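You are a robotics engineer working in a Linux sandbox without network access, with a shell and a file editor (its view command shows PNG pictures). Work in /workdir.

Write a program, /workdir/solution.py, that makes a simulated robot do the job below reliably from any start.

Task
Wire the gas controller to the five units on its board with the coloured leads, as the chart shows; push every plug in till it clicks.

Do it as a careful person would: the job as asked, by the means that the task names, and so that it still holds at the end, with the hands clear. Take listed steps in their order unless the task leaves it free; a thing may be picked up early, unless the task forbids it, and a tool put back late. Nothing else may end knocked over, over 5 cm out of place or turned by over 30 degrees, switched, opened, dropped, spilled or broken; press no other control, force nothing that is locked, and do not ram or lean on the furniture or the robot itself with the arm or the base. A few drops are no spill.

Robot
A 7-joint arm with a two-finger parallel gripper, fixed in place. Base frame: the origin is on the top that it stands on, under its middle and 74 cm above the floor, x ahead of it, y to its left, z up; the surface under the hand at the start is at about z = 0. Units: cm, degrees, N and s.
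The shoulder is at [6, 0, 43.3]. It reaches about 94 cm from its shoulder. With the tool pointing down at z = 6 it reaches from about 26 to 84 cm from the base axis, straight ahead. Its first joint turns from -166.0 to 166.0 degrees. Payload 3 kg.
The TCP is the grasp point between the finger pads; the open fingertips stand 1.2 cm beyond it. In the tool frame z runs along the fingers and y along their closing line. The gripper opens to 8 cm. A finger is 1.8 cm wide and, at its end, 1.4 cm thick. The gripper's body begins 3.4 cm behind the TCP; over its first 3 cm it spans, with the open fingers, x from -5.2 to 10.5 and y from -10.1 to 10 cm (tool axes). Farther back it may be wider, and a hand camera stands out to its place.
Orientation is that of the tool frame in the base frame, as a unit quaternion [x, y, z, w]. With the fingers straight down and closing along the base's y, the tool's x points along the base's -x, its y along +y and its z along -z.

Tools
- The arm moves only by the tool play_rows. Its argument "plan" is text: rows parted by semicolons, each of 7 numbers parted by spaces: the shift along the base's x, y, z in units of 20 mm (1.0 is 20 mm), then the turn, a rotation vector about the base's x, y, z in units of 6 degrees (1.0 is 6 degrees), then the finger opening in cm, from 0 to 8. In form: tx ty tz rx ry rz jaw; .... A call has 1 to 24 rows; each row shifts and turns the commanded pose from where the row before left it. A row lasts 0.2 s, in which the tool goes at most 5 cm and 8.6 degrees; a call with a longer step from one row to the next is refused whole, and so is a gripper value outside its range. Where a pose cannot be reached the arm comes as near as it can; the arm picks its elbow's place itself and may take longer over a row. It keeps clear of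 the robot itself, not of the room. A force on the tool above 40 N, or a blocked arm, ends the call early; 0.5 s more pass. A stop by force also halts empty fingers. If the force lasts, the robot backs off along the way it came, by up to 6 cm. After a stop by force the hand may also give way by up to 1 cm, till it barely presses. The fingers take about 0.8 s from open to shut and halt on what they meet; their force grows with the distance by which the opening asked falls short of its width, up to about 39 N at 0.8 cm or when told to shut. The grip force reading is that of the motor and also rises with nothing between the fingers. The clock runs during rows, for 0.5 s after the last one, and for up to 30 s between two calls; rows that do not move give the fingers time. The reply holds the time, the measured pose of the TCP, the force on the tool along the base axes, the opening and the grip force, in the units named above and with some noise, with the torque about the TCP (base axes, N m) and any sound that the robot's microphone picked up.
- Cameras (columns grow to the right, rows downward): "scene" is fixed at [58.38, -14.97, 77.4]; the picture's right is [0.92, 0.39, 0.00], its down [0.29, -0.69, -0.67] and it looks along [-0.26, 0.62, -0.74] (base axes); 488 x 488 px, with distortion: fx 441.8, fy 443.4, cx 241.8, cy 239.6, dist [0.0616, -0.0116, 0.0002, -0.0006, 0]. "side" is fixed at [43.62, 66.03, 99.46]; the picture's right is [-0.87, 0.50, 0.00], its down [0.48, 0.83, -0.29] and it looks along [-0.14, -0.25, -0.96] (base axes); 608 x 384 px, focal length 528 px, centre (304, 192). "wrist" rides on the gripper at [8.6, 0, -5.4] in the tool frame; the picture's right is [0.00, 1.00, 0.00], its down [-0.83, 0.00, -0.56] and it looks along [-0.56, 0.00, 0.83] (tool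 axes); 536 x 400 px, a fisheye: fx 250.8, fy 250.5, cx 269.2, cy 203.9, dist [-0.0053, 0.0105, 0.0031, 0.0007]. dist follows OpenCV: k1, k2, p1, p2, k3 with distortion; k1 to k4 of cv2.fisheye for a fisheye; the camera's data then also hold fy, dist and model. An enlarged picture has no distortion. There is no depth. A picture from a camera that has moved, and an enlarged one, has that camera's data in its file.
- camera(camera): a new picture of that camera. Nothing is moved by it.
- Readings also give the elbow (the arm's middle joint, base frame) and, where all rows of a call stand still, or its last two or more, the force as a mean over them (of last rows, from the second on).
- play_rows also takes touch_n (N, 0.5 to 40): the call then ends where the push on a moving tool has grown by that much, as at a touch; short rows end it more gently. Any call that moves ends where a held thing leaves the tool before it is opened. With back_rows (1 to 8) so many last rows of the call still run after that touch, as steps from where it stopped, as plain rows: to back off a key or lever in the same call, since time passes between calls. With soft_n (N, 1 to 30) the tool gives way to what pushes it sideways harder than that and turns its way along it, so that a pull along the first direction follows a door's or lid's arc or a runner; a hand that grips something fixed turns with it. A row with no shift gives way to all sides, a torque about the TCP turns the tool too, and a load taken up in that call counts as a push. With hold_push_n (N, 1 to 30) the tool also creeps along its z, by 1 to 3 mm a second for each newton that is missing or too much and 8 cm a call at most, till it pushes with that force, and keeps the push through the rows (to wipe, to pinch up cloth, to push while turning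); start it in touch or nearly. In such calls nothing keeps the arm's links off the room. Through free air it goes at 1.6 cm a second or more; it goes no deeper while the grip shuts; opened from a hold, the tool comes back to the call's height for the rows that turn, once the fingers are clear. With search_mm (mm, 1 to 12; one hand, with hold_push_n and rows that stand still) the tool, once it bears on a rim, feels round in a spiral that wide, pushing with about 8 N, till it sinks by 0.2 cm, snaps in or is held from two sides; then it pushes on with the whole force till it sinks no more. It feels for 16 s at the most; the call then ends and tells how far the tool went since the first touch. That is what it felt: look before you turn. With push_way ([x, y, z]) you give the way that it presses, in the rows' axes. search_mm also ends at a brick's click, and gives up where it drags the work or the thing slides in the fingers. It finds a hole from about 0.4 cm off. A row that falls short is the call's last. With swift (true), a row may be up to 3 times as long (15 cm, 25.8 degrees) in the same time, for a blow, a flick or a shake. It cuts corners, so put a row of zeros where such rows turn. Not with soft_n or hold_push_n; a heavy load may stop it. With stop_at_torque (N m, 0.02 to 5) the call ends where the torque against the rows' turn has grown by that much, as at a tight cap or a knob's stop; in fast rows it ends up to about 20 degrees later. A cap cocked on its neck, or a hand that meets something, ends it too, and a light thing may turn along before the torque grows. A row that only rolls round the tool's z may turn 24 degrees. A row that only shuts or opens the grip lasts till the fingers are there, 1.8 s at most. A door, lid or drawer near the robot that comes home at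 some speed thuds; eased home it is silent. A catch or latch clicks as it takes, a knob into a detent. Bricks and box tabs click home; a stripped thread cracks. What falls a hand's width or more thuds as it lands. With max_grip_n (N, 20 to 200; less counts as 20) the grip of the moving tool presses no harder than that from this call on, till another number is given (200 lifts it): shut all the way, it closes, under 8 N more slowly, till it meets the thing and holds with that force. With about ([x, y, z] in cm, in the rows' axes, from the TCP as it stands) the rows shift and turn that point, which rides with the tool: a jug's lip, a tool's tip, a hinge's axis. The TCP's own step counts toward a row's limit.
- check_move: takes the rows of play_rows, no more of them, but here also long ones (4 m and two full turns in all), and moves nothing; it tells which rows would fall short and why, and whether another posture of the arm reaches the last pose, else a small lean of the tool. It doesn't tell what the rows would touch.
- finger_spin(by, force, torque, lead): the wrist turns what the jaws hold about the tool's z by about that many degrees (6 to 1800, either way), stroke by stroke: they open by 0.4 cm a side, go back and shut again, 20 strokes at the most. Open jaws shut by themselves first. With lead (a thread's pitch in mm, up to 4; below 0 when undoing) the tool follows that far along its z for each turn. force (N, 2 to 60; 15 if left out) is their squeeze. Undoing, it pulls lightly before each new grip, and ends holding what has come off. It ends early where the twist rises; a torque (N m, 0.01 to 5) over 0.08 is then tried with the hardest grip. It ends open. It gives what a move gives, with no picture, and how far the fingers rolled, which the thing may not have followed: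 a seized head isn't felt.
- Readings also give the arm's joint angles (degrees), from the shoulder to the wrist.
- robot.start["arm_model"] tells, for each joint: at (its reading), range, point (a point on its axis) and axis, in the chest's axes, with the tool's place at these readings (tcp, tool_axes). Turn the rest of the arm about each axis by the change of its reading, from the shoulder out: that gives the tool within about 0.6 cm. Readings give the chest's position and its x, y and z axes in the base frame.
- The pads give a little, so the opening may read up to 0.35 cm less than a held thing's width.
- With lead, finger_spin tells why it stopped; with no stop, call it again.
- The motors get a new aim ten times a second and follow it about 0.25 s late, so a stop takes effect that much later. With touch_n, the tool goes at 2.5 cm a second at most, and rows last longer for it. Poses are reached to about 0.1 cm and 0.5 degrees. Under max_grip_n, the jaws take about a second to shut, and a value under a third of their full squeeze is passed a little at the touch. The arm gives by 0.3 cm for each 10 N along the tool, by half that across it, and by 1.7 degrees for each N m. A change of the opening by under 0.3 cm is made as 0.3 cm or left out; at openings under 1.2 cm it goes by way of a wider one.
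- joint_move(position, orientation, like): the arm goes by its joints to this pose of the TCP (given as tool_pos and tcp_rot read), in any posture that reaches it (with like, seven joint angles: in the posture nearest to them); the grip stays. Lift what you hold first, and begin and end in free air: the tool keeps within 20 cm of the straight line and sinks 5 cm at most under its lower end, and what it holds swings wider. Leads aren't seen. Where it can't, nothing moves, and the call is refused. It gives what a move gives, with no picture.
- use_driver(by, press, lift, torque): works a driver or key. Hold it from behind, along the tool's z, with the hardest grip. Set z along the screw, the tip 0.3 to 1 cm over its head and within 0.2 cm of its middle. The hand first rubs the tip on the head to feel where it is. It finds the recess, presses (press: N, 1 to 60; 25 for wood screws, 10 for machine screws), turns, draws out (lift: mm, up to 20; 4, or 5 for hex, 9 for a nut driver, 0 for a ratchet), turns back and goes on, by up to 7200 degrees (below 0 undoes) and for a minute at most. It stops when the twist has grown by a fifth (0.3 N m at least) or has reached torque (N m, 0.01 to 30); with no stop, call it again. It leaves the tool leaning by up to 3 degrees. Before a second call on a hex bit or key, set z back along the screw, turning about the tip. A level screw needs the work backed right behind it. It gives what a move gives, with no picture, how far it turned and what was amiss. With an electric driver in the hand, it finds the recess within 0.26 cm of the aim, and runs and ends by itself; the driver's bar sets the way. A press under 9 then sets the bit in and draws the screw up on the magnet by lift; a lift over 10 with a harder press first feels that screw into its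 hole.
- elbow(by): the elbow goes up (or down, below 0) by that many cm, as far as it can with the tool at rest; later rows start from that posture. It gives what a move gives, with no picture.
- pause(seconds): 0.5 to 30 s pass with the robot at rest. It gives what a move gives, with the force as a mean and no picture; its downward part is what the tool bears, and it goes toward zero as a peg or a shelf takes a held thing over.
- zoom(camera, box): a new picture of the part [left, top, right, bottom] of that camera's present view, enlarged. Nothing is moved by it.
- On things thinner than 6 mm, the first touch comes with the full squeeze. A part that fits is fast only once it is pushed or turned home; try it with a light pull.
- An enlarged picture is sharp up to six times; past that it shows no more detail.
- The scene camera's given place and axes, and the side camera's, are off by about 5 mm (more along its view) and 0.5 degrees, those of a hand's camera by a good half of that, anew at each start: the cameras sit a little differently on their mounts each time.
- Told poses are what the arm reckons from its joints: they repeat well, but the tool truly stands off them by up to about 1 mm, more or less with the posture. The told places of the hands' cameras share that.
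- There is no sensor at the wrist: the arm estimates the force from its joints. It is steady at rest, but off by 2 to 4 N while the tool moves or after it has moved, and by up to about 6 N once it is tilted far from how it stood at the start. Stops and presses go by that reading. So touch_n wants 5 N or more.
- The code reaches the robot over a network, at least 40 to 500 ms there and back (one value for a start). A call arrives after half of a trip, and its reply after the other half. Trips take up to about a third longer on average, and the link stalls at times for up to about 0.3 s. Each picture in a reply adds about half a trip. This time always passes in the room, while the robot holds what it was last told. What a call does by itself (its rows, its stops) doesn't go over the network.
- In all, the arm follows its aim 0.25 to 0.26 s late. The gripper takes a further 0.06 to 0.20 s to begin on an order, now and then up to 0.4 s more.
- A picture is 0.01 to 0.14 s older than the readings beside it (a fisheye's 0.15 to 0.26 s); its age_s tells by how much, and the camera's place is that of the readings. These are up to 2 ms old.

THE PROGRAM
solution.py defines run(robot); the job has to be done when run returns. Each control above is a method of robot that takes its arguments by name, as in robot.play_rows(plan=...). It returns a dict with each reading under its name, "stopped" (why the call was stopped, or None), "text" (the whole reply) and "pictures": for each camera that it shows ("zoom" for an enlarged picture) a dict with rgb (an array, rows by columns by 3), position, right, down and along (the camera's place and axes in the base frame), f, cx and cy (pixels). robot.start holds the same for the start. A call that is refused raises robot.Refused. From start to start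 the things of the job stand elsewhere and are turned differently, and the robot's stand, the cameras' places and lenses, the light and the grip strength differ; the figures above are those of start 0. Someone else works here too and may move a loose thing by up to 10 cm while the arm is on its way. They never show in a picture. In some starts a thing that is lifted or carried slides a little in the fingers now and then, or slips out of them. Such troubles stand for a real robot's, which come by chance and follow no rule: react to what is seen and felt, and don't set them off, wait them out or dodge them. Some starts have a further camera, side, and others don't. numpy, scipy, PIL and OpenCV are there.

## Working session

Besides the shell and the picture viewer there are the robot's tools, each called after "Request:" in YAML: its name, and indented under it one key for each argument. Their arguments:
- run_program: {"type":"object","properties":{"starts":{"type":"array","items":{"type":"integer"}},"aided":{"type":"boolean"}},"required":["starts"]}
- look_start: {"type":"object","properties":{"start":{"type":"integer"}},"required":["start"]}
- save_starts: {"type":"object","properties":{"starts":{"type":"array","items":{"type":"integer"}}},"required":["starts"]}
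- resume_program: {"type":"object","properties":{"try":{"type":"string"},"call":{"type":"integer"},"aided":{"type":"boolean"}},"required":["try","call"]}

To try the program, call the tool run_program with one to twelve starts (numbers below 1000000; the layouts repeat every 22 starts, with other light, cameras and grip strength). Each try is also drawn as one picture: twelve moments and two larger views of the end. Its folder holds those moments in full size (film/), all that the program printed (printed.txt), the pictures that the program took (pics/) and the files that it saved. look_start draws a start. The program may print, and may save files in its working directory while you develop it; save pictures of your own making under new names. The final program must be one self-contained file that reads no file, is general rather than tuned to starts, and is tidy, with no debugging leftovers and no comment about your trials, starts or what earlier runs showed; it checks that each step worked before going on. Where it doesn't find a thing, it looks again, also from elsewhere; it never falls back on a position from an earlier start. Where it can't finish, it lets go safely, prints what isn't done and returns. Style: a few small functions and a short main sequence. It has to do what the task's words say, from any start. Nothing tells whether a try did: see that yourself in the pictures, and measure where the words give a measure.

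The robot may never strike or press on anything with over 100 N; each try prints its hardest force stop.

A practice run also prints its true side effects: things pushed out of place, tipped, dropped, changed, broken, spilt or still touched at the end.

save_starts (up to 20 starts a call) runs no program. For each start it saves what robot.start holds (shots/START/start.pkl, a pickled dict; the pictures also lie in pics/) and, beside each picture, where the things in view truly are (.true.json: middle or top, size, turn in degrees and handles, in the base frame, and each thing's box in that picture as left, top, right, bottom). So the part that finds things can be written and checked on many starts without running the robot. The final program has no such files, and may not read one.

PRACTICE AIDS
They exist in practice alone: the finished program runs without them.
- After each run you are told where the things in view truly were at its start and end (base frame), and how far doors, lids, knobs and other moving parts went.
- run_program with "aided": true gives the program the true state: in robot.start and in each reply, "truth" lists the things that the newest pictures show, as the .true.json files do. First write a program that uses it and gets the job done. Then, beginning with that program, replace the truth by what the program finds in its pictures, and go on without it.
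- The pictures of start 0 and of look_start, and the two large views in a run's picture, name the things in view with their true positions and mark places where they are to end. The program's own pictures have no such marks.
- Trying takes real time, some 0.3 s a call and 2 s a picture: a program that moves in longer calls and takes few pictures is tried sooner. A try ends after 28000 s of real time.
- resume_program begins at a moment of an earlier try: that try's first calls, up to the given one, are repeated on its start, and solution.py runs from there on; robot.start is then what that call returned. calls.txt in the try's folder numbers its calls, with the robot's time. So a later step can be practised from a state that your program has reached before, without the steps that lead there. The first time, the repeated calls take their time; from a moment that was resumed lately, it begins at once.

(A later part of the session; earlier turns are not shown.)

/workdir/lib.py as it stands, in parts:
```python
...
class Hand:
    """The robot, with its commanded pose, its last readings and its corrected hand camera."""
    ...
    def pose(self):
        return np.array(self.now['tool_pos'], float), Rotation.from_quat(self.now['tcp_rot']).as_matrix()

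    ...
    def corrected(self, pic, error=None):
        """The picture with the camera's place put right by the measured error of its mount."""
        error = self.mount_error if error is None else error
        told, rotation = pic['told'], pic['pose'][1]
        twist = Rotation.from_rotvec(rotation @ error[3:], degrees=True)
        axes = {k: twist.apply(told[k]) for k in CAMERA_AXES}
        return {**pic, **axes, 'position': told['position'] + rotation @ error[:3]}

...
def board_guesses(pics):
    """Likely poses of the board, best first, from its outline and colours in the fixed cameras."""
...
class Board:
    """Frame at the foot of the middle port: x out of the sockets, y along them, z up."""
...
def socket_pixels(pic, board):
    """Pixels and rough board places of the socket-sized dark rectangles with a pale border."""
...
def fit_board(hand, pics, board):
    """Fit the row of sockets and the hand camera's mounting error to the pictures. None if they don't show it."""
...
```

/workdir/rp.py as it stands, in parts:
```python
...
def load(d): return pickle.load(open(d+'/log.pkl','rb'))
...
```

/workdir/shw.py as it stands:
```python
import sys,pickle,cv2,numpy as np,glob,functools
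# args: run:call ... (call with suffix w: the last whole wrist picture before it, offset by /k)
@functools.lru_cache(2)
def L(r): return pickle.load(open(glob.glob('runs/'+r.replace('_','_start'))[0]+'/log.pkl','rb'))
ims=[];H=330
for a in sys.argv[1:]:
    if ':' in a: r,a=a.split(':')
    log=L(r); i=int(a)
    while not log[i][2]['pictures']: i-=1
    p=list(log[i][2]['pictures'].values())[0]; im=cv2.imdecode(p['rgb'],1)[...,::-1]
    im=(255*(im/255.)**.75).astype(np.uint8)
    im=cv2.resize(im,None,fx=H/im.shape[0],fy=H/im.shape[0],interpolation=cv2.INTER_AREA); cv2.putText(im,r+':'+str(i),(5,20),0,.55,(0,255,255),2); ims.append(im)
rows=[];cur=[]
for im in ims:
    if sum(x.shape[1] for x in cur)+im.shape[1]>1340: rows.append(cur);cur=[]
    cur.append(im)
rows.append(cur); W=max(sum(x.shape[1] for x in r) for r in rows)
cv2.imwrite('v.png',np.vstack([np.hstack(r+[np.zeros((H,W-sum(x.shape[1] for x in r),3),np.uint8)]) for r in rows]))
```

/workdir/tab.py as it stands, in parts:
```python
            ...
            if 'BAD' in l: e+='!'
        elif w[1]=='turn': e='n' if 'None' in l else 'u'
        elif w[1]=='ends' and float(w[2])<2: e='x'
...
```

Request:
run_program:
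  starts: [6,13,17,18,20,21,2,0,8,11,14,16]
  aided: true

```text
start 6: the program ran to its end; ended at 1798 s after 1003 calls; force stops 0; side effects: none; picture: runs/036_start6/film.png
truly, at the start (base frame, cm): white lead middle [24.6, 35.1, 0.5]; white plug middle [27.4, 13.0, 0.8], turned -152.0 degrees; white plug middle [23.4, 57.6, 0.9], turned 25.0 degrees; green lead middle [43.6, 48.9, 0.3]; green plug middle [46.0, 25.1, 0.8], turned -168.0 degrees; green plug middle [44.1, 72.7, 0.8], turned -3.0 degrees; blue lead middle [28.6, 52.9, 0.5]; blue plug middle [42.8, 36.6, 0.8], turned -117.0 degrees; blue plug middle [25.3, 75.5, 0.8], turned -3.0 degrees; red lead middle [25.3, 44.3, 0.3]; red plug middle [21.2, 20.7, 0.8], turned 175.0 degrees; red plug middle [29.6, 67.9, 0.8], turned -7.0 degrees; yellow lead middle [40.1, 41.1, 0.3]; yellow plug middle [41.4, 17.2, 0.8], turned -175.0 degrees; yellow plug middle [39.1, 65.1, 0.8], turned 3.0 degrees; wiring chart middle [-7.0, 51.2, 13.3], turned 89.0 degrees
truly, at the end (base frame, cm): white lead middle [31.2, 33.9, 1.2]; white plug middle [21.1, 19.5, 3.4], turned 90.0 degrees; white plug middle [21.1, 41.9, 3.4], turned 93.0 degrees; green lead middle [33.6, 32.9, 1.5]; green plug middle [21.1, 28.4, 3.4], turned 88.0 degrees; green plug middle [21.1, 38.6, 3.4], turned 91.0 degrees; blue lead middle [35.2, 38.8, 2.0]; blue plug middle [21.1, 48.1, 3.4], turned 87.0 degrees; blue plug middle [38.8, 19.5, 1.4], turned -130.0 degrees; red lead middle [29.4, 51.7, 1.6]; red plug middle [21.2, 44.9, 3.4], turned 87.0 degrees; red plug middle [21.1, 67.4, 3.4], turned 87.0 degrees; yellow lead middle [29.7, 58.5, 1.6]; yellow plug middle [21.1, 51.3, 3.4], turned 87.0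 degrees; yellow plug middle [21.1, 74.9, 3.4], turned 87.0 degrees
Not done: these leads are not fully connected: blue

start 13: the program ran to its end; ended at 927 s after 505 calls; force stops 0; side effects: none; picture: runs/036_start13/film.png
truly, at the start (base frame, cm): white lead middle [35.9, 33.0, 0.3]; white plug middle [33.7, 9.4, 0.8], turned 177.0 degrees; white plug middle [34.6, 56.4, 0.8], turned 16.0 degrees; green lead middle [43.8, 40.0, 0.3]; green plug middle [40.6, 16.3, 0.8], turned 172.0 degrees; green plug middle [47.0, 63.6, 0.8], turned -8.0 degrees; blue lead middle [25.6, 44.7, 0.3]; blue plug middle [25.2, 20.8, 0.8], turned 179.0 degrees; blue plug middle [25.9, 68.6, 0.8], turned -1.0 degrees; red lead middle [29.7, 53.7, 0.3]; red plug middle [30.3, 29.8, 0.8], turned -178.0 degrees; red plug middle [29.0, 77.6, 0.8], turned 2.0 degrees; yellow lead middle [32.5, 41.3, 0.9]; yellow plug middle [31.3, 17.8, 0.9], turned -170.0 degrees; yellow plug middle [38.7, 64.1, 0.8], turned -12.0 degrees
truly, at the end (base frame, cm): white lead middle [29.4, 36.0, 2.2]; white plug middle [21.1, 19.6, 3.4], turned 92.0 degrees; white plug middle [21.2, 41.9, 3.4], turned 93.0 degrees; green lead middle [33.6, 32.5, 1.7]; green plug middle [21.1, 28.5, 3.4], turned 89.0 degrees; green plug middle [21.1, 38.6, 3.4], turned 90.0 degrees; blue lead middle [33.0, 53.4, 1.9]; blue plug middle [21.2, 48.1, 3.4], turned 88.0 degrees; blue plug middle [21.1, 60.0, 3.4], turned 90.0 degrees; red lead middle [32.3, 54.7, 1.1]; red plug middle [21.3, 45.0, 3.4], turned 89.0 degrees; red plug middle [21.1, 67.5, 3.4], turned 91.0 degrees; yellow lead middle [30.3, 59.2, 1.6]; yellow plug middle [21.1, 51.4, 3.4], turned 90.0 degrees; yellow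 plug middle [21.1, 75.0, 3.4], turned 89.0 degrees
All five leads are connected.

start 17: the program ran to its end; ended at 949 s after 460 calls; force stops 0; side effects: none; picture: runs/036_start17/film.png
truly, at the start (base frame, cm): white lead middle [33.9, 32.9, 0.5]; white plug middle [38.6, 9.7, 0.8], turned -171.0 degrees; white plug middle [23.5, 53.4, 1.0], turned 41.0 degrees; green lead middle [45.3, 37.8, 0.3]; green plug middle [46.7, 13.9, 0.8], turned -177.0 degrees; green plug middle [43.9, 61.6, 0.8], turned 3.0 degrees; blue lead middle [24.1, 39.5, 0.3]; blue plug middle [22.8, 15.6, 0.8], turned 177.0 degrees; blue plug middle [25.4, 63.3, 0.8], turned -3.0 degrees; red lead middle [31.7, 41.8, 0.3]; red plug middle [31.8, 17.8, 0.8], turned -177.0 degrees; red plug middle [31.4, 65.7, 0.8], turned 4.0 degrees; yellow lead middle [39.9, 38.9, 0.3]; yellow plug middle [42.4, 15.2, 0.8], turned -174.0 degrees; yellow plug middle [37.3, 62.7, 0.8], turned 6.0 degrees
truly, at the end (base frame, cm): white lead middle [32.8, 31.1, 1.5]; white plug middle [21.1, 19.5, 3.4], turned 90.0 degrees; white plug middle [21.1, 41.8, 3.4], turned 92.0 degrees; green lead middle [33.6, 32.4, 1.7]; green plug middle [21.1, 28.5, 3.4], turned 89.0 degrees; green plug middle [21.1, 38.6, 3.4], turned 89.0 degrees; blue lead middle [33.5, 52.7, 1.5]; blue plug middle [21.2, 48.1, 3.4], turned 88.0 degrees; blue plug middle [21.2, 60.1, 3.4], turned 92.0 degrees; red lead middle [32.5, 55.0, 1.3]; red plug middle [21.2, 45.1, 3.4], turned 93.0 degrees; red plug middle [21.1, 67.5, 3.4], turned 90.0 degrees; yellow lead middle [32.6, 62.6, 1.7]; yellow plug middle [21.1, 51.4, 3.4], turned 90.0 degrees; yellow plug middle [21.1, 75.0, 3.4], turned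 90.0 degrees
All five leads are connected.

start 18: the program ran to its end; ended at 1925 s after 833 calls; force stops 0; side effects: none; picture: runs/036_start18/film.png
truly, at the start (base frame, cm): white lead middle [34.6, 41.1, 0.3]; white plug middle [33.6, 17.2, 0.8], turned 178.0 degrees; white plug middle [35.6, 64.9, 0.8], turned -2.0 degrees; green lead middle [45.3, 45.1, 0.3]; green plug middle [43.4, 21.3, 0.8], turned 176.0 degrees; green plug middle [47.1, 68.9, 0.8], turned -4.0 degrees; blue lead middle [23.9, 55.2, 0.7]; blue plug middle [21.7, 31.3, 0.9], turned 94.0 degrees; blue plug middle [25.0, 79.1, 0.9], turned 37.0 degrees; red lead middle [28.2, 48.7, 0.3]; red plug middle [29.2, 24.8, 0.8], turned -178.0 degrees; red plug middle [27.2, 72.6, 0.8], turned 2.0 degrees; yellow lead middle [24.2, 35.0, 0.4]; yellow plug middle [24.4, 11.1, 0.8], turned -177.0 degrees; yellow plug middle [25.7, 58.7, 1.1], turned -7.0 degrees; wiring chart middle [-4.9, 53.8, 13.3], turned 92.0 degrees
truly, at the end (base frame, cm): white lead middle [32.7, 31.4, 1.5]; white plug middle [21.1, 19.5, 3.4], turned 90.0 degrees; white plug middle [21.2, 41.9, 3.4], turned 92.0 degrees; green lead middle [33.6, 32.3, 1.6]; green plug middle [21.2, 28.5, 3.4], turned 89.0 degrees; green plug middle [21.1, 38.6, 3.4], turned 89.0 degrees; blue lead middle [30.8, 50.2, 3.2]; blue plug middle [21.1, 60.0, 3.4], turned -89.0 degrees; blue plug middle [21.1, 48.2, 3.4], turned -91.0 degrees; red lead middle [31.2, 53.0, 1.3]; red plug middle [21.1, 45.0, 3.4], turned 92.0 degrees; red plug middle [21.1, 67.5, 3.4], turned 89.0 degrees; yellow lead middle [30.4, 59.8, 2.3]; yellow plug middle [21.2, 51.5, 3.4], turned 93.0 degrees; yellow plug middle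 [21.2, 74.9, 3.4], turned 87.0 degrees
All five leads are connected.

start 20: the program ran to its end; ended at 1340 s after 822 calls; force stops 0; side effects: none; picture: runs/036_start20/film.png
truly, at the start (base frame, cm): white lead middle [40.0, -31.5, 0.3]; white plug middle [16.1, -29.9, 0.8], turned 86.0 degrees; white plug middle [63.8, -33.0, 0.8], turned -93.0 degrees; green lead middle [54.5, -39.8, 0.4]; green plug middle [30.6, -39.9, 0.8], turned 86.0 degrees; green plug middle [78.3, -38.4, 0.8], turned -86.0 degrees; blue lead middle [44.1, -29.4, 0.7]; blue plug middle [21.9, -24.8, 0.8], turned 90.0 degrees; blue plug middle [65.1, -28.1, 0.9], turned -57.0 degrees; red lead middle [51.6, -25.5, 0.4]; red plug middle [28.2, -23.0, 0.8], turned 70.0 degrees; red plug middle [75.4, -25.7, 0.8], turned -92.0 degrees; yellow lead middle [36.8, -40.4, 0.3]; yellow plug middle [13.2, -43.6, 0.8], turned 98.0 degrees; yellow plug middle [60.5, -37.3, 0.8], turned -82.0 degrees
truly, at the end (base frame, cm): white lead middle [40.4, -32.3, 0.3]; white plug middle [16.6, -30.0, 0.8], turned 80.0 degrees; white plug middle [64.1, -31.5, 0.8], turned -82.0 degrees; green lead middle [61.0, -39.7, 1.0]; green plug middle [39.2, -33.9, 0.9], turned -100.0 degrees; green plug middle [81.8, -36.2, 0.8], turned 125.0 degrees; blue lead middle [52.1, -33.1, 1.7]; blue plug middle [48.2, -21.3, 3.4], turned 1.0 degrees; blue plug middle [60.0, -21.1, 3.4], turned 1.0 degrees; red lead middle [51.2, -41.5, 1.3]; red plug middle [50.2, -24.8, 1.8], turned -3.0 degrees; red plug middle [51.4, -56.9, -8.3], turned 73.0 degrees; yellow lead middle [60.4, -31.8, 1.8]; yellow plug middle [51.4, -21.2, 3.4], turned -1.0 degrees; yellow plug middle [74.9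, -21.2, 3.4], turned -1.0 degrees
Not done: these leads are not fully connected: green, white, red

start 21: the program ran to its end; ended at 1179 s after 601 calls; force stops 0; side effects: none; picture: runs/036_start21/film.png
truly, at the start (base frame, cm): white lead middle [28.1, 29.1, 0.4]; white plug middle [33.7, 5.9, 0.8], turned -168.0 degrees; white plug middle [22.2, 52.3, 0.8], turned 14.0 degrees; green lead middle [45.7, 44.6, 0.3]; green plug middle [42.6, 20.9, 0.8], turned 173.0 degrees; green plug middle [48.7, 68.3, 0.8], turned -7.0 degrees; blue lead middle [24.0, 37.2, 0.3]; blue plug middle [24.9, 13.4, 0.8], turned -178.0 degrees; blue plug middle [22.9, 61.1, 0.8], turned 4.0 degrees; red lead middle [30.2, 53.2, 0.4]; red plug middle [30.3, 29.4, 0.8], turned 178.0 degrees; red plug middle [30.3, 77.1, 0.8], turned 0.0 degrees; yellow lead middle [31.4, 38.3, 0.5]; yellow plug middle [27.3, 15.3, 0.8], turned 156.0 degrees; yellow plug middle [31.9, 62.2, 0.8], turned -1.0 degrees
truly, at the end (base frame, cm): white lead middle [32.0, 31.8, 1.4]; white plug middle [21.2, 19.4, 3.4], turned 87.0 degrees; white plug middle [21.2, 41.9, 3.4], turned 92.0 degrees; green lead middle [33.6, 32.3, 1.6]; green plug middle [21.1, 28.5, 3.4], turned 89.0 degrees; green plug middle [21.1, 38.6, 3.4], turned 89.0 degrees; blue lead middle [31.7, 49.1, 1.6]; blue plug middle [21.2, 48.1, 3.5], turned 88.0 degrees; blue plug middle [21.2, 59.9, 3.4], turned 88.0 degrees; red lead middle [31.8, 53.9, 1.4]; red plug middle [21.2, 44.9, 3.4], turned 87.0 degrees; red plug middle [21.2, 67.6, 3.4], turned 92.0 degrees; yellow lead middle [31.7, 60.9, 1.8]; yellow plug middle [21.1, 51.4, 3.4], turned 92.0 degrees; yellow plug middle [21.1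, 75.0, 3.4], turned 89.0 degrees
All five leads are connected.

start 2: the program ran to its end; ended at 1276 s after 705 calls; force stops 0; side effects: none; picture: runs/036_start2/film.png
truly, at the start (base frame, cm): white lead middle [32.1, 32.5, 0.3]; white plug middle [32.2, 8.6, 0.8], turned -180.0 degrees; white plug middle [32.1, 56.4, 0.8], turned 0.0 degrees; green lead middle [43.3, 43.6, 0.3]; green plug middle [42.7, 19.7, 0.8], turned 179.0 degrees; green plug middle [43.9, 67.5, 0.8], turned -1.0 degrees; blue lead middle [23.9, 34.5, 0.5]; blue plug middle [20.6, 10.9, 0.8], turned 174.0 degrees; blue plug middle [26.1, 58.0, 0.8], turned 4.0 degrees; red lead middle [23.6, 51.3, 0.3]; red plug middle [23.5, 27.4, 0.8], turned 176.0 degrees; red plug middle [24.1, 75.1, 0.8], turned 0.0 degrees; yellow lead middle [38.5, 40.3, 0.3]; yellow plug middle [37.0, 16.4, 0.8], turned 176.0 degrees; yellow plug middle [40.0, 64.1, 0.8], turned -4.0 degrees; wiring chart middle [-6.5, 44.6, 13.3], turned 93.0 degrees
truly, at the end (base frame, cm): white lead middle [32.4, 32.7, 1.5]; white plug middle [21.1, 19.5, 3.4], turned 92.0 degrees; white plug middle [21.2, 41.8, 3.4], turned 92.0 degrees; green lead middle [33.6, 32.4, 1.7]; green plug middle [21.1, 28.5, 3.4], turned 90.0 degrees; green plug middle [21.1, 38.6, 3.5], turned 90.0 degrees; blue lead middle [32.1, 50.2, 1.7]; blue plug middle [21.2, 48.1, 3.5], turned 88.0 degrees; blue plug middle [21.3, 60.0, 3.4], turned 91.0 degrees; red lead middle [31.4, 52.4, 1.5]; red plug middle [21.2, 44.9, 3.4], turned 88.0 degrees; red plug middle [21.2, 67.5, 3.4], turned 89.0 degrees; yellow lead middle [32.7, 62.6, 1.6]; yellow plug middle [21.1, 51.4, 3.4], turned 92.0 degrees; yellow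 plug middle [21.1, 75.0, 3.4], turned 89.0 degrees
All five leads are connected.

start 0: the program ran to its end; ended at 1291 s after 617 calls; force stops 0; side effects: none; picture: runs/036_start0/film.png
truly, at the start (base frame, cm): white lead middle [26.8, 30.2, 0.3]; white plug middle [20.9, 7.3, 0.8], turned 173.0 degrees; white plug middle [33.0, 53.0, 0.8], turned -15.0 degrees; green lead middle [41.1, 33.9, 0.3]; green plug middle [37.8, 10.3, 0.8], turned 172.0 degrees; green plug middle [44.5, 57.6, 0.8], turned -8.0 degrees; blue lead middle [24.3, 40.7, 0.4]; blue plug middle [26.7, 17.0, 0.8], turned -173.0 degrees; blue plug middle [23.6, 64.6, 0.8], turned 0.0 degrees; red lead middle [32.2, 44.8, 0.3]; red plug middle [31.9, 20.9, 0.8], turned 179.0 degrees; red plug middle [32.6, 68.7, 0.8], turned -1.0 degrees; yellow lead middle [37.3, 42.3, 0.3]; yellow plug middle [36.1, 18.4, 0.8], turned 177.0 degrees; yellow plug middle [38.4, 66.2, 0.8], turned -3.0 degrees; wiring chart middle [-5.7, 48.9, 13.3], turned 92.0 degrees
truly, at the end (base frame, cm): white lead middle [32.3, 32.4, 1.5]; white plug middle [21.1, 19.5, 3.4], turned 91.0 degrees; white plug middle [21.1, 41.8, 3.4], turned 91.0 degrees; green lead middle [33.6, 32.3, 1.6]; green plug middle [21.1, 28.5, 3.4], turned 89.0 degrees; green plug middle [21.1, 38.6, 3.4], turned 88.0 degrees; blue lead middle [32.5, 52.4, 2.5]; blue plug middle [21.2, 48.1, 3.4], turned 88.0 degrees; blue plug middle [21.2, 60.0, 3.4], turned 91.0 degrees; red lead middle [32.2, 54.2, 1.5]; red plug middle [21.2, 45.0, 3.4], turned 92.0 degrees; red plug middle [21.1, 67.4, 3.4], turned 88.0 degrees; yellow lead middle [32.0, 60.6, 1.9]; yellow plug middle [21.1, 51.4, 3.4], turned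 90.0 degrees; yellow plug middle [21.2, 74.9, 3.4], turned 87.0 degrees
All five leads are connected.

start 8: the program ran to its end; ended at 1090 s after 666 calls; force stops 0; side effects: none; picture: runs/036_start8/film.png
truly, at the start (base frame, cm): white lead middle [33.4, 34.0, 0.4]; white plug middle [35.4, 10.1, 0.8], turned -177.0 degrees; white plug middle [30.2, 57.6, 0.8], turned 8.0 degrees; green lead middle [35.4, 40.3, 0.4]; green plug middle [24.6, 19.9, 0.8], turned 136.0 degrees; green plug middle [40.2, 63.5, 0.8], turned -9.0 degrees; blue lead middle [23.3, 45.6, 0.3]; blue plug middle [22.8, 21.7, 0.8], turned 176.0 degrees; blue plug middle [23.4, 69.5, 0.8], turned 0.0 degrees; red lead middle [32.5, 53.3, 0.3]; red plug middle [29.5, 29.7, 0.8], turned 179.0 degrees; red plug middle [35.2, 77.1, 0.8], turned -7.0 degrees; yellow lead middle [41.4, 51.5, 0.3]; yellow plug middle [40.0, 27.6, 0.8], turned 177.0 degrees; yellow plug middle [42.4, 75.4, 0.8], turned 0.0 degrees; wiring chart middle [-4.2, 45.2, 13.3], turned 87.0 degrees
truly, at the end (base frame, cm): white lead middle [31.6, 33.5, 1.5]; white plug middle [21.1, 19.5, 3.4], turned 90.0 degrees; white plug middle [21.1, 41.8, 3.4], turned 91.0 degrees; green lead middle [33.6, 32.4, 1.6]; green plug middle [21.1, 28.5, 3.4], turned 89.0 degrees; green plug middle [21.1, 38.6, 3.4], turned 90.0 degrees; blue lead middle [33.0, 51.3, 1.5]; blue plug middle [21.2, 48.1, 3.4], turned 88.0 degrees; blue plug middle [21.1, 60.0, 3.4], turned 90.0 degrees; red lead middle [32.0, 54.1, 1.2]; red plug middle [21.2, 45.0, 3.4], turned 90.0 degrees; red plug middle [21.1, 67.5, 3.4], turned 91.0 degrees; yellow lead middle [32.6, 62.3, 1.6]; yellow plug middle [21.1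, 51.4, 3.4], turned 91.0 degrees; yellow plug middle [21.1, 75.0, 3.4], turned 89.0 degrees
All five leads are connected.

start 11: the program ran to its end; ended at 929 s after 492 calls; force stops 0; side effects: none; picture: runs/036_start11/film.png
truly, at the start (base frame, cm): white lead middle [32.9, 37.2, 0.3]; white plug middle [33.8, 13.3, 0.8], turned -178.0 degrees; white plug middle [32.2, 61.1, 0.8], turned 0.0 degrees; green lead middle [43.5, 49.8, 0.3]; green plug middle [42.3, 26.0, 0.8], turned 176.0 degrees; green plug middle [44.8, 73.5, 0.8], turned -10.0 degrees; blue lead middle [24.0, 48.3, 0.3]; blue plug middle [24.5, 24.4, 0.8], turned -179.0 degrees; blue plug middle [23.6, 72.2, 0.8], turned 1.0 degrees; red lead middle [30.9, 53.9, 0.3]; red plug middle [28.5, 30.2, 0.8], turned 173.0 degrees; red plug middle [33.9, 77.5, 0.8], turned -10.0 degrees; yellow lead middle [41.9, 43.9, 0.4]; yellow plug middle [39.6, 20.2, 0.8], turned 177.0 degrees; yellow plug middle [48.1, 66.7, 0.8], turned -22.0 degrees
truly, at the end (base frame, cm): white lead middle [31.3, 33.9, 1.4]; white plug middle [21.1, 19.5, 3.4], turned 90.0 degrees; white plug middle [21.1, 41.8, 3.4], turned 92.0 degrees; green lead middle [27.4, 40.8, 3.2]; green plug middle [21.1, 28.6, 3.4], turned 92.0 degrees; green plug middle [21.1, 38.6, 3.4], turned 91.0 degrees; blue lead middle [33.1, 52.2, 1.4]; blue plug middle [21.2, 48.1, 3.5], turned 88.0 degrees; blue plug middle [21.1, 60.0, 3.4], turned 90.0 degrees; red lead middle [32.0, 54.2, 1.2]; red plug middle [21.1, 45.0, 3.4], turned 89.0 degrees; red plug middle [21.1, 67.5, 3.4], turned 91.0 degrees; yellow lead middle [30.5, 60.5, 1.6]; yellow plug middle [21.2, 51.4, 3.5], turned 90.0 degrees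; yellow plug middle [21.1, 75.0, 3.4], turned 89.0 degrees
All five leads are connected.

start 14: the program ran to its end; ended at 91 s after 76 calls; force stops 0; side effects: none; picture: runs/036_start14/film.png
truly, at the start (base frame, cm): white lead middle [32.4, 34.7, 0.3]; white plug middle [30.4, 10.9, 0.8], turned 175.0 degrees; white plug middle [34.3, 58.5, 0.8], turned -5.0 degrees; green lead middle [45.1, 45.2, 0.3]; green plug middle [46.6, 21.4, 0.8], turned -176.0 degrees; green plug middle [43.6, 69.1, 0.8], turned 4.0 degrees; blue lead middle [24.8, 43.7, 0.3]; blue plug middle [24.7, 19.8, 0.8], turned 180.0 degrees; blue plug middle [24.9, 67.6, 0.8], turned 0.0 degrees; red lead middle [29.9, 43.9, 0.3]; red plug middle [28.2, 20.1, 0.8], turned 176.0 degrees; red plug middle [31.5, 67.8, 0.8], turned -4.0 degrees; yellow lead middle [39.0, 40.5, 0.3]; yellow plug middle [39.8, 16.6, 0.8], turned -178.0 degrees; yellow plug middle [38.1, 64.4, 0.8], turned 2.0 degrees; wiring chart middle [-6.2, 53.2, 13.3], turned 86.0 degrees
truly, at the end (base frame, cm): white lead middle [32.4, 34.7, 0.3]; white plug middle [30.4, 10.9, 0.8], turned 175.0 degrees; white plug middle [34.3, 58.5, 0.8], turned -5.0 degrees; green lead middle [45.1, 45.2, 0.3]; green plug middle [46.6, 21.4, 0.8], turned -176.0 degrees; green plug middle [43.6, 69.1, 0.8], turned 4.0 degrees; blue lead middle [24.8, 43.7, 0.3]; blue plug middle [24.7, 19.8, 0.8], turned 180.0 degrees; blue plug middle [24.9, 67.6, 0.8], turned 0.0 degrees; red lead middle [29.9, 43.9, 0.3]; red plug middle [28.2, 20.1, 0.8], turned 176.0 degrees; red plug middle [31.5, 67.8, 0.8], turned -4.0 degrees; yellow lead middle [39.0, 40.5, 0.3]; yellow plug middle [39.8, 16.6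, 0.8], turned -178.0 degrees; yellow plug middle [38.1, 64.4, 0.8], turned 2.0 degrees
Not done: these leads are not fully connected: green, white, red, blue, yellow

start 16: the program ran to its end; ended at 824 s after 443 calls; force stops 0; side effects: none; picture: runs/036_start16/film.png
truly, at the start (base frame, cm): white lead middle [31.8, 34.2, 0.3]; white plug middle [28.2, 10.6, 0.8], turned 172.0 degrees; white plug middle [35.1, 57.8, 0.8], turned -8.0 degrees; green lead middle [45.7, 40.7, 0.3]; green plug middle [44.6, 16.8, 0.8], turned 177.0 degrees; green plug middle [46.8, 64.6, 0.8], turned -3.0 degrees; blue lead middle [24.8, 40.9, 0.3]; blue plug middle [25.2, 17.0, 0.8], turned -179.0 degrees; blue plug middle [24.5, 64.8, 0.8], turned 1.0 degrees; red lead middle [32.9, 42.5, 0.4]; red plug middle [34.5, 20.2, 0.8], turned 163.0 degrees; red plug middle [29.0, 65.0, 0.8], turned -7.0 degrees; yellow lead middle [38.6, 41.1, 0.3]; yellow plug middle [40.0, 17.2, 0.8], turned -177.0 degrees; yellow plug middle [37.2, 64.9, 0.8], turned 3.0 degrees
truly, at the end (base frame, cm): white lead middle [31.6, 33.8, 1.5]; white plug middle [21.2, 19.6, 3.4], turned 93.0 degrees; white plug middle [21.1, 41.8, 3.4], turned 91.0 degrees; green lead middle [33.6, 32.3, 1.6]; green plug middle [21.1, 28.5, 3.4], turned 89.0 degrees; green plug middle [21.1, 38.6, 3.4], turned 90.0 degrees; blue lead middle [33.2, 51.5, 1.5]; blue plug middle [21.3, 48.1, 3.5], turned 87.0 degrees; blue plug middle [21.1, 60.0, 3.4], turned 91.0 degrees; red lead middle [32.5, 54.5, 1.7]; red plug middle [21.1, 45.0, 3.4], turned 89.0 degrees; red plug middle [21.1, 67.5, 3.4], turned 89.0 degrees; yellow lead middle [32.6, 62.6, 1.7]; yellow plug middle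 [21.1, 51.4, 3.4], turned 91.0 degrees; yellow plug middle [21.1, 75.0, 3.4], turned 89.0 degrees
All five leads are connected.
```

```bash
cd /workdir; sed -i "s/elif w\[1\]=='turn': e='n' if 'None' in l else 'u'/elif w[1]=='byends': e=('n' if w[3] in('None','False') else 'u' if w[2]!='0' else 'e')\n        elif w[1]=='missed': e='o'/; s/elif w\[1\]=='shift': e=.*/elif w[1]=='shift': e='t' if w[2]=='None' else 'T'+w[2]/" tab.py; python tab.py runs/036_start*; cat runs/036_start14/notes.txt runs/036_start14/printed.txt; cat src/35_board.py src/45_chart.py
```

```text
036_start0 b15 32:ge 181:Fp | w-25 69:ge 383:Fp | y30 261:F!e 303:Fp | w-3 425:cT9_ 454:F_ 484:Fp
036_start11 w-26 191:FpP1 | w-3 250:cT2_ 279:Fp
036_start13 r0 150:cT7o 174:oe 212:Fp
036_start14 
036_start16 
036_start17 w-26 188:FpP1
036_start18 b15 26:S_u 194:S_u 245:D_u 293:S_u 348:Fp | y30 95:Fpp | b3 388:S_n 420:S_u 467:Fp | r23 507:cT9o 531:cT2_ 561:Fp | w-25 641:FpP1
036_start2 b3 66:gnT14_ 101:gnT14o 129:gnT14_ 492:Fp | r22 165:gnt 202:Fp | r0 242:gnT12_ 277:ge 306:Fp | w-3 386:oe 424:cT5_ 453:Fp
036_start20 r23 25:ge 160:HT22_ 299:? 322:Ht 347:Ht 372:Ht 563: 609: 678: 724: 770: 816: | r0 399:onT2_ 453:cT6_ 494:? 517:gnT8_ 586: 632: 655: 701: 747: 793:
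036_start21 b15 26:oe 313:Fp | w-3 106:S_u 154:Fp | r0 233:F!e 273:Fp | y30 392:cT11_ 422:Fp
036_start6 w-25 26:FpP1 | b15 203:gnt 244:gnt 364:gnt 406:gnt 448:gnt 490:gnt 654:S_n 688:S_n 720:S_n 752:S_n 784:S_n 816:S_n 848:SSLIP_n 880:S_n 912:S_n 944:S_n 976:S_n
036_start8 b15 26:ge 57:Fp | w-26 223:FpP1 | g-17 322:cT4_ 572:Fp | y30 351:gnT2_ 492:Fp
17    ! w 7 (row 7: the arm would meet the robot's body; short by 0.5 cm and 0.0 degrees) [-1.2, -1.1, -1.8] [18.  19.6 36. ]
18    ! w 1 (row 1: the arm would meet the robot's body; short by 3.9 cm and 2.0 degrees) [-1.3, -0.8, -2.2] [18.  19.6 36. ]
21    ! w 1 (row 1: the arm would meet the robot's body; short by 2.7 cm and 7.0 degrees) [-0.5, -0.3, -2.2] [17.9 19.4 36. ]
22    ! w 1 (row 1: the arm would meet the robot's body; short by 3.6 cm and 5.0 degrees) [-0.6, -0.3, -2.2] [18.  19.4 36. ]
35    ! w 6 (row 6: joint 1, 2 at its end (1 is at the shoulder); short by 3.6 cm and 8.0 degrees) [0.1, -0.6, -1.1] [26.  45.4 13. ]
37    ! w 1 (row 1: joint 1, 2 at its end (1 is at the shoulder); short by 3.9 cm and 2.0 degrees) [0.1, -0.5, -1.2] [26.  45.4 13. ]
39    ! w 1 (row 1: joint 1, 2 at its end (1 is at the shoulder); short by 3.4 cm and 5.0 degrees) [2.5, -0.9, -2.9] [25.7 45.3 13.3]
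42    ! w 8 (row 8: the arm would meet the robot's body; short by 0.4 cm and 0.0 degrees) [-0.1, -0.6, -1.7] [22.2 15.6 36. ]
43    ! w 1 (row 1: the arm would meet the robot's body; short by 3.6 cm and 1.0 degrees) [-0.1, -0.5, -1.8] [22.2 15.6 36. ]
46    ! w 1 (row 1: the arm would meet the robot's body; short by 2.3 cm and 7.0 degrees) [0.0, 0.1, -2.3] [22.2 15.3 36.1]
47    ! w 1 (row 1: the arm would meet the robot's body; short by 3.6 cm and 5.0 degrees) [0.0, 0.1, -2.3] [22.2 15.3 36.1]
54    ! w 7 (row 7: joint 1, 2 at its end (1 is at the shoulder); short by 1.3 cm and 1.0 degrees) [1.1, -0.1, 1.9] [25.2 45.8 12.2]
60    ! w 6 (row 6: joint 1, 2 at its end (1 is at the shoulder); short by 3.6 cm and 8.0 degrees) [-1.7, -1.4, -0.7] [26.1 45.4 13. ]
62    ! w 1 (row 1: joint 1, 2 at its end (1 is at the shoulder); short by 3.9 cm and 2.0 degrees) [-1.6, -1.3, -0.8] [26.1 45.4 13. ]
64    ! w 1 (row 1: joint 1, 2 at its end (1 is at the shoulder); short by 3.4 cm and 5.0 degrees) [-1.7, -0.2, -1.7] [25.8 45.4 13.2]
67    ! w 8 (row 8: joint 2, 4 at its end (1 is at the shoulder); short by 2.6 cm and 2.0 degrees) [-0.5, -0.2, -0.2] [18.  17.3 36.1]
68    ! w 1 (row 1: joint 2, 4 at its end (1 is at the shoulder); short by 3.8 cm and 2.0 degrees) [-0.7, 0.5, -1.3] [18.  17.2 36. ]
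71    ! w 1 (row 1: joint 2, 4 at its end (1 is at the shoulder); short by 3.3 cm and 5.0 degrees) [-0.6, 0.9, -2.5] [18.1 17.  36.1]
72    ! w 1 (row 1: joint 2, 4 at its end (1 is at the shoulder); short by 3.6 cm and 4.0 degrees) [-0.3, 0.6, -2.3] [18.1 17.  36. ]
Not done: these leads are not fully connected: green, white, red, blue, yellow


class Board:
    """Frame at the foot of the middle port: x out of the sockets, y along them, z up."""

    def __init__(self, origin, yaw):
        self.origin, self.yaw, self.axes = np.array(origin, float), yaw, turn('z', yaw)
        self.ports, self.units = [], []

    def to_base(self, points):
        return self.origin + np.asarray(points, float) @ self.axes.T

    def from_base(self, points):
        return (points - self.origin) @ self.axes

    def socket(self, y):
        return self.to_base([0, y, SOCKET_Z])


def socket_pixels(pic, board):
    """Pixels and rough board places of the socket-sized dark rectangles with a pale border."""
    cell = 0.03
    middle = board.from_base(pic['position'] + 20 * pic['along'])[1]
    face = board.to_base(grid([0], np.arange(middle - 18, middle + 18, cell), np.arange(-1, 9, cell))[0])
    grey = cv2.GaussianBlur(sample(pic, face).mean(2), (0, 0), 1.5)
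    dark = grey < 0.55 * ndimage.maximum_filter(grey, int(1.5 / cell))
    labels, _ = ndimage.label(ndimage.binary_opening(dark, iterations=2))
    found = []
    for k, box in enumerate(ndimage.find_objects(labels), 1):
        blob = ndimage.binary_fill_holes(labels[box] == k)
        spread = np.argwhere(blob).std(0) * cell * 12 ** 0.5
        if np.abs(np.log(spread / SOCKET_SIZE + 1e-6)).max() > 0.25 or blob.sum() * cell ** 2 < 0.97 * spread.prod():
            continue
        point = face[box][blob].mean(0)
        ray = point - pic['position']
        found.append((project(pic, point), board.from_base(point + ray * (SOCKET_Z - point[2]) / ray[2])))
    return found


def fit_board(hand, pics, board):
    """Fit the row of sockets and the hand camera's mounting error to the pictures. None if they don't show it."""
    seen = [(pic, pixel, place) for pic in pics for pixel, place in socket_pixels(hand.corrected(pic), board)]
    seen = sorted((s for s in seen if abs(s[2][0]) < 4), key=lambda s: s[2][1])
    if len(seen) < 10:
        return None
    places = np.array([s[2] for s in seen])
    which = np.r_[0, np.cumsum(np.diff(places[:, 1]) > 1.6)]
    if which[-1] != 9:
        return None

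    def moved(p):
        return Board(board.to_base([p[6], 0, 0]), board.yaw + p[7])

    def misfit(p):
        errors = [(project(hand.corrected(pic, p[:6]), moved(p).socket(p[8 + k])) - pixel) * 20 / pic['f'] / 0.04
                  for (pic, pixel, _), k in zip(seen, which)]
        return np.r_[np.ravel(errors), p[:3] / 0.25, p[3:6] / 0.25]

    fit = least_squares(misfit, np.r_[np.zeros(8), [places[which == k, 1].mean() for k in range(10)]], loss='soft_l1')
    row = fit.x[8:]
    first = np.argmin([row[k + 4] - row[k] for k in range(6)])
    if abs(row[first + 4] - row[first] - 4 * PORT_PITCH) > 0.4 or np.median(abs(fit.fun)) > 2:
        return None
    hand.mount_error = fit.x[:6]
    ports = row[first:first + 5]
    board = Board(moved(fit.x).to_base([0, ports.mean(), 0]), board.yaw + fit.x[7])
    board.ports = list(PORT_PITCH * np.arange(-2, 3))
    board.units = [y - ports.mean() for y in row if y not in ports]
    board.dbg = fit, np.bincount(which)
    return board


# ---------------------------------------------------------------- the chart

def unit_label(pics, board, y):
    """The name printed over a unit's socket, upright and cut to size."""
    pic = min(pics, key=lambda pic: abs(board.from_base(pic['position'])[1] - y))
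    face = grid([0], y + np.arange(-70, 70) * 0.03, np.arange(5.3, 4.3, -0.03))[0].transpose(1, 0, 2)
    grey = sample(pic, board.to_base(face)).mean(2)
    columns = np.flatnonzero((grey > (np.percentile(grey, 25) + np.percentile(grey, 97)) / 2).mean(0) > 0.2)
    return grey[:, max(columns[0] - 5, 0):columns[-1] + 6]


def read_chart(pic, labels, board):
    """For each lead colour, the places along the board of its two sockets. None if the chart isn't readable."""
    flat = grid([0], np.arange(-32, 38, 0.1), np.arange(18, -18, -0.1))[0].transpose(1, 0, 2)
    sheet = board.to_base(flat @ turn('y', -25).T + [-25, 0, 13])
    ink, words = np.indices(sheet.shape[:2], np.float32).sum(0) % 2 * 4 - sample(pic, sheet).mean(2), []
    for label, y in zip(labels, board.units):
        matches = []
        for size, stretch in itertools.product(np.geomspace(0.4, 1.1, 16), (0.85, 1, 1.15)):
            word = cv2.resize(label, None, fx=size * stretch, fy=size, interpolation=cv2.INTER_AREA)
            _, score, _, corner = cv2.minMaxLoc(cv2.matchTemplate(ink, word, cv2.TM_CCOEFF_NORMED))
            matches.append((score, corner[1] + word.shape[0] // 2, corner[0] + word.shape[1] // 2, y))
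        words.append(max(matches))
    scores, rows, columns, units = np.array(sorted(words, key=lambda w: w[1])).T
    pitch = np.diff(rows).mean()
    read_chart.dbg = scores, rows, columns
    if scores.min() < 0.55 or np.ptp(np.diff(rows)) > 0.4 * pitch or np.ptp(columns) > 1.5 * pitch:
        return None
    share = np.full((5, 5), 0.05)
    for k, colour in enumerate(COLOURS):
        if colour != 'white':
            bars = sample(pic, sheet, pic[colour])
            share[:, k] = [cv2.getRectSubPix(bars, (int(pitch), int(0.8 * pitch)), (c - 2.5 * pitch, r + 0.1 * pitch)).mean()
                           for r, c in zip(rows, columns)]
    order = linear_sum_assignment(-share)[1]
    if any(share[row].argmax() != k for row, k in enumerate(order)):
        return None
    read_chart.dbg += share.max(1),
    return {COLOURS[k]: sorted([port, unit]) for k, port, unit in zip(order, board.ports, units)}
```

```bash
cd /workdir; python - <<'E'
import pickle,numpy as np
from lib import *
np.set_printoptions(precision=2,suppress=True,linewidth=200)
log=pickle.load(open('runs/036_start14/log.pkl','rb'))
for i,(n,k,r) in enumerate(log[:34]):
    print(i,n,r['tool_pos'],np.round(r['joint angles']),list(r['pictures']))
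st=pickle.load(open('shots/14/start.pkl','rb'))
print(board_guesses([p for n,p in st['pictures'].items() if n!='wrist']))
E
python shw.py 036_14:3 5 7 9 11 13
```

```text
0 start [-6.43, 40.53, 36.24] [ 80. -18.  27. 147.  11.  50.  99.] ['scene', 'wrist', 'side']
1 play_rows [-6.44, 40.53, 36.24] [ 80. -18.  27. 147.  11.  50.  99.] []
2 play_rows [13.87, 43.54, 36.08] [ 78. -13.   1. 144.   0.  49. -18.] []
3 play_rows [30.92, 46.05, 36.03] [  73.    1.  -11.  129.    0.   51. -118.] []
4 play_rows [24.99, 46.03, 11.02] [  72.   31.   -4.  131.   28.   25. -137.] []Traceback (most recent call last):
  File "<stdin>", line 6, in <module>
KeyError: 'tool_pos'
```

View /workdir/v.png

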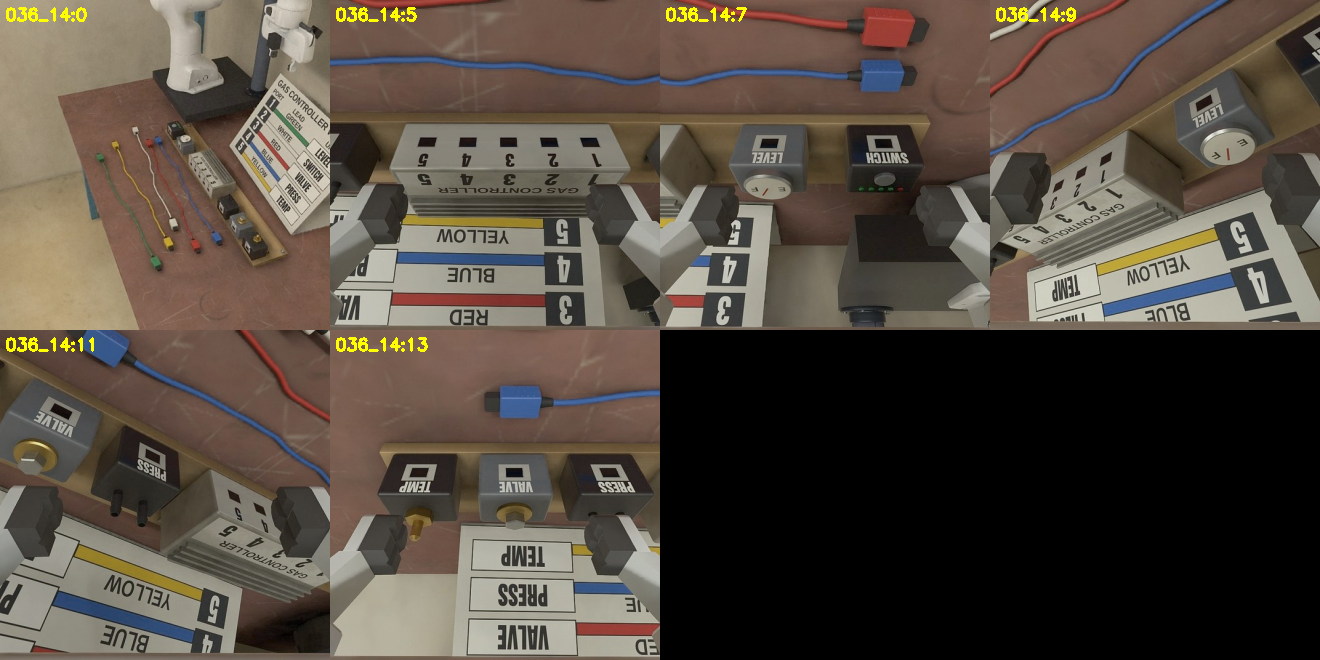

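```bash
cd /workdir; cat > t_b14.py <<'E'
import pickle,sys,numpy as np
from lib import *
np.set_printoptions(precision=2,suppress=True,linewidth=200)
def load(run):
    log=pickle.load(open('runs/%s/log.pkl'%run,'rb'))
    for n,k,r in log:
        for p in r['pictures'].values(): p['rgb']=cv2.imdecode(p['rgb'],1)
    return log
class R: pass
def setup(run):
    log=load(run); r=R(); r.start=log[0][2]; hand=Hand(r); pics=[]
    for n,k,rep in log[1:17]:
        if 'tool_pos' in rep: hand.now=rep
        if n=='zoom':
            pic=rep['pictures']['zoom']; pics.append(hand.corrected({**pic,'told':pic,'pose':hand.pose()}))
    return log,hand,pics
if __name__=='__main__':
    log,hand,pics=setup(sys.argv[1])
    g=board_guesses([p for n,p in log[0][2]['pictures'].items() if n!='wrist']); print(g)
    b=Board(*g[0])
    for p in pics: print([tuple(np.round(x[1][:2],1)) for x in socket_pixels(p,b)])
    b1=fit_board(hand,pics,b); print(b1 and (b1.origin,b1.yaw,b1.dbg[1]))
    if b1:
        for p in pics: print([tuple(np.round(x[1][:2],1)) for x in socket_pixels(hand.corrected(p),b1)])
        b2=fit_board(hand,pics,b1); print(b2 and (b2.origin,b2.yaw,b2.dbg[1]))
E
python t_b14.py 036_start14 | sed 's/np.float64//g'; python - <<'E'
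import pickle,numpy as np
log=pickle.load(open('/workdir/runs/036_start14/log.pkl','rb'))
for i,(n,k,r) in enumerate(log[:45]):
    print(i,n,r.get('tool_pos'),np.round(r.get('joint angles',[])),list(r['pictures']))
E
```

```text
[(array([20., 46.,  0.]), 0), (array([ 6., -8.,  0.]), -24), (array([ 4., -3.,  0.]), 32)]
[((-0.6), (-7.9)), ((-0.6), (-4.5)), ((-0.6), (-1.1)), ((-0.6), (2.2)), ((-0.5), (5.6))]
[((-0.6), (-26.8)), ((-0.6), (-17.3))]
[((-0.5), (-17.3)), ((-0.5), (-6.8)), ((-0.5), (-3.4)), ((-0.4), (-0.1))]
[((-0.5), (1.3)), ((-0.5), (4.6)), ((-0.4), (13.6)), ((-6.4), (10.3)), ((-0.4), (21.4))]
[((-0.7), (13.4)), ((-0.6), (21.3)), ((-0.6), (29.2))]
[((-0.3), (-7.7)), ((-0.2), (-4.5)), ((-0.2), (-1.1)), ((-0.2), (2.2)), ((-0.2), (5.5))]
None
0 start [-6.43, 40.53, 36.24] [ 80. -18.  27. 147.  11.  50.  99.] ['scene', 'wrist', 'side']
1 play_rows [-6.44, 40.53, 36.24] [ 80. -18.  27. 147.  11.  50.  99.] []
2 play_rows [13.87, 43.54, 36.08] [ 78. -13.   1. 144.   0.  49. -18.] []
3 play_rows [30.92, 46.05, 36.03] [  73.    1.  -11.  129.    0.   51. -118.] []
4 play_rows [24.99, 46.03, 11.02] [  72.   31.   -4.  131.   28.   25. -137.] []
5 zoom None [] ['zoom']
6 play_rows [24.94, 24.02, 11.05] [  51.   17.    6.  162.   44.    9. -167.] []
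7 zoom None [] ['zoom']
8 play_rows [25.98, 28.18, 13.02] [  76.   16.  -11.  160.   42.    5. -116.] []
9 zoom None [] ['zoom']
10 play_rows [26.01, 62.99, 12.97] [  80.   45.   -9.   99.   10.   36. -149.] []
11 zoom None [] ['zoom']
12 play_rows [25.0, 69.09, 11.03] [  78.   58.   -7.   77.   21.   50. -120.] []
13 zoom None [] ['zoom']
14 play_rows [18.94, 46.07, 15.96] [ 108.   23.  -29.  142.    6.   16. -104.] []
15 zoom None [] ['zoom']
16 play_rows [18.99, 46.01, 35.95] [118. -10. -41. 139. -22.  48. -88.] []
17 play_rows [17.99, 19.55, 35.97] [107. -84. -46. 174. -51.  90. -66.] []
18 play_rows [17.96, 19.55, 35.95] [108. -84. -46. 174. -51.  90. -66.] []
19 zoom None [] ['zoom']
20 play_rows [17.99, 19.56, 36.06] [108. -84. -46. 174. -51.  90. -66.] []
21 play_rows [17.94, 19.43, 36.0] [108. -85. -46. 174. -51.  91. -66.] []
22 play_rows [17.95, 19.43, 36.0] [108. -85. -46. 174. -51.  91. -66.] []
23 zoom None [] ['zoom']
24 play_rows [17.97, 19.36, 44.97] [111. -81. -32. 163. -38.  98. -68.] []
25 camera None [] ['scene']
26 camera None [] ['side']
27 play_rows [17.97, 19.36, 44.97] [111. -81. -32. 163. -38.  98. -68.] []
28 play_rows [31.01, 45.99, 36.02] [158. -48. -86. 125. -52.  71. -83.] []
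29 play_rows [25.06, 45.7, 11.1] [ 164.  -99. -103.  126.  -96.   81.  -70.] []
30 zoom None [] ['zoom']
31 play_rows [24.96, 23.94, 11.06] [ 128.  -76. -114.  157.  -95.   65.  -80.] []
32 zoom None [] ['zoom']
33 play_rows [26.03, 28.1, 13.02] [ 135.  -78. -108.  155. -101.   71.  -30.] []
34 zoom None [] ['zoom']
35 play_rows [26.01, 45.43, 13.04] [ 164.  -99. -100.  129. -103.   88.  -64.] []
36 zoom None [] ['zoom']
37 play_rows [26.02, 45.4, 13.05] [ 164.  -99. -100.  130. -103.   88.  -64.] []
38 zoom None [] ['zoom']
39 play_rows [25.68, 45.32, 13.28] [ 164.  -98. -100.  130. -103.   88.  -63.] []
40 zoom None [] ['zoom']
41 play_rows [25.62, 45.28, 36.03] [163. -76. -76. 128. -71.  92. -64.] []
42 play_rows [22.23, 15.56, 35.98] [ 94. -90. -51. 173. -51.  94. -80.] []
43 play_rows [22.23, 15.57, 35.97] [ 94. -89. -51. 173. -51.  94. -80.] []
44 zoom None [] ['zoom']
```

```bash
cd /workdir; grep -v -E "^[0-9]+ +(rock|push|hold|socket)" runs/036_start6/notes.txt | cut -c1-200 | sed -n '8,20p;38,84p'
```

```text
83 == white to -3 0
87 close white m1.00  err [ 0.02  0.05 -0.03] yaw 1.9 pitch -4.6/87 z0.9
95 grasp [-64.08 -12.     3.39] gap 1.7 [-2.  -2.6  7.2] cover 0.00 
122 loose g(26,-20) b(23,-8) g(24,28) y(21,-27) y(19,20) r(10,23) b(5,30) r(9,-24) 
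122 == red to 23 0
126 close red m1.00  err [0.   0.01 0.02] yaw 0.8 pitch -1.9/90 z0.8
134 grasp [-98.22  -7.     6.15] gap 1.73 [ 0.2 -1.7  0.9] cover 0.00 
162 loose g(26,-20) g(24,28) b(23,-8) y(21,-27) y(19,20) b(5,30) r(10,-17) 
162 == red to 0 0
166 close red m1.00  err [0.01 0.03 0.04] yaw -1.3 pitch -1.4/90 z0.8
172    ! row 10: TOUCH [-1.2, -1.3, 3.3] [29.7 28.7  2. ]
175 grasp [-106.3    -7.    -10.56] gap 1.73 [-0.3 -0.8  1. ] cover 0.00 
203 loose g(26,-20) g(24,28) b(23,-8) y(21,-27) y(19,20) b(5,30) 
329 close green m0.98  err [ 0.1  -0.02  0.04] yaw 1.1 pitch -2.0/90 z0.8
337 grasp [-95.91   0.     6.03] gap 1.73 [ 1.  -1.   0.9] cover 0.00 
364 loose b(23,-8) y(21,-27) y(19,20) b(5,30) 
364 == blue to 15 2
368 close blue m1.00  err [ 0.09  0.1  -0.07] yaw 1.8 pitch -2.2/90 z0.8
368 nograsp
397 byends 0 None err [ 0.09  0.07 -0.03] yaw 2.0 pitch -2.2/90 z0.8
399 shift None 15 None
406 loose b(23,-8) y(21,-27) y(19,20) b(5,30) 
406 == blue to 15 3
410 close blue m1.00  err [0.05 0.02 0.05] yaw 2.3 pitch -2.4/90 z0.8
410 nograsp
439 byends 0 None err [ 0.09  0.06 -0.02] yaw 1.8 pitch -2.0/90 z0.8
441 shift None 15 None
448 loose y(21,-27) b(23,-8) y(19,20) b(5,30) 
448 == blue to 15 4
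452 close blue m1.00  err [0.05 0.02 0.04] yaw 2.2 pitch -2.5/90 z0.8
452 nograsp
481 byends 0 None err [ 0.08  0.09 -0.06] yaw 1.7 pitch -2.0/90 z0.8
483 shift None 15 None
490 loose y(21,-27) b(23,-8) y(19,20) b(5,30) 
490 == blue to 15 5
494 close blue m1.00  err [ 0.12  0.12 -0.1 ] yaw 1.2 pitch -1.3/90 z0.8
494 nograsp
523 byends 0 None err [ 0.09  0.06 -0.05] yaw 1.6 pitch -1.8/90 z0.8
525 shift None 15 None
532 loose b(23,-8) y(21,-27) y(19,20) b(5,30) 
532 == blue to 3 0
536 close blue m1.00  err [0.06 0.05 0.05] yaw -0.1 pitch -4.7/85 z0.9
545 grasp [147.89   0.     3.34] gap 1.7 [ 0.8 -1.3  1.6] cover 0.00 
573 loose y(21,-27) y(19,20) b(4,27) 
573 == yellow to 30 0
577 close yellow m1.00  err [0.11 0.05 0.04] yaw 0.5 pitch -1.9/90 z0.8
585 grasp [-86.53   0.     6.14] gap 1.7 [ 0.  -1.3  2.1] cover 0.00 
613 loose y(23,-7) b(4,27) 
613 == yellow to 6 0
617 close yellow m1.00  err [0.03 0.01 0.06] yaw -1.0 pitch -2.0/90 z0.8
625 grasp [-85.05   0.    -9.99] gap 1.73 [ 0.  -1.2  0.2] cover 0.00 
654 loose b(4,27) 
654 == blue to 15 6
658 close blue m0.95  err [ 0.07  0.03 -0.06] yaw 102.0 pitch -2.7/90 z0.9
666 grasp [-84.04 -12.    -2.68] gap 1.53 [-0.2 -1.1  2.5] cover 0.00 
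668 lay [ 4.   26.44  0.85] -> [ 24.  -30.    0.8] -152
681 byends 1 None
688 loose b(18,-25) 
688 == blue to 15 7
692 close blue m0.94  err [0.07 0.02 0.04] yaw -43.3 pitch -17.5/74 z1.4
```

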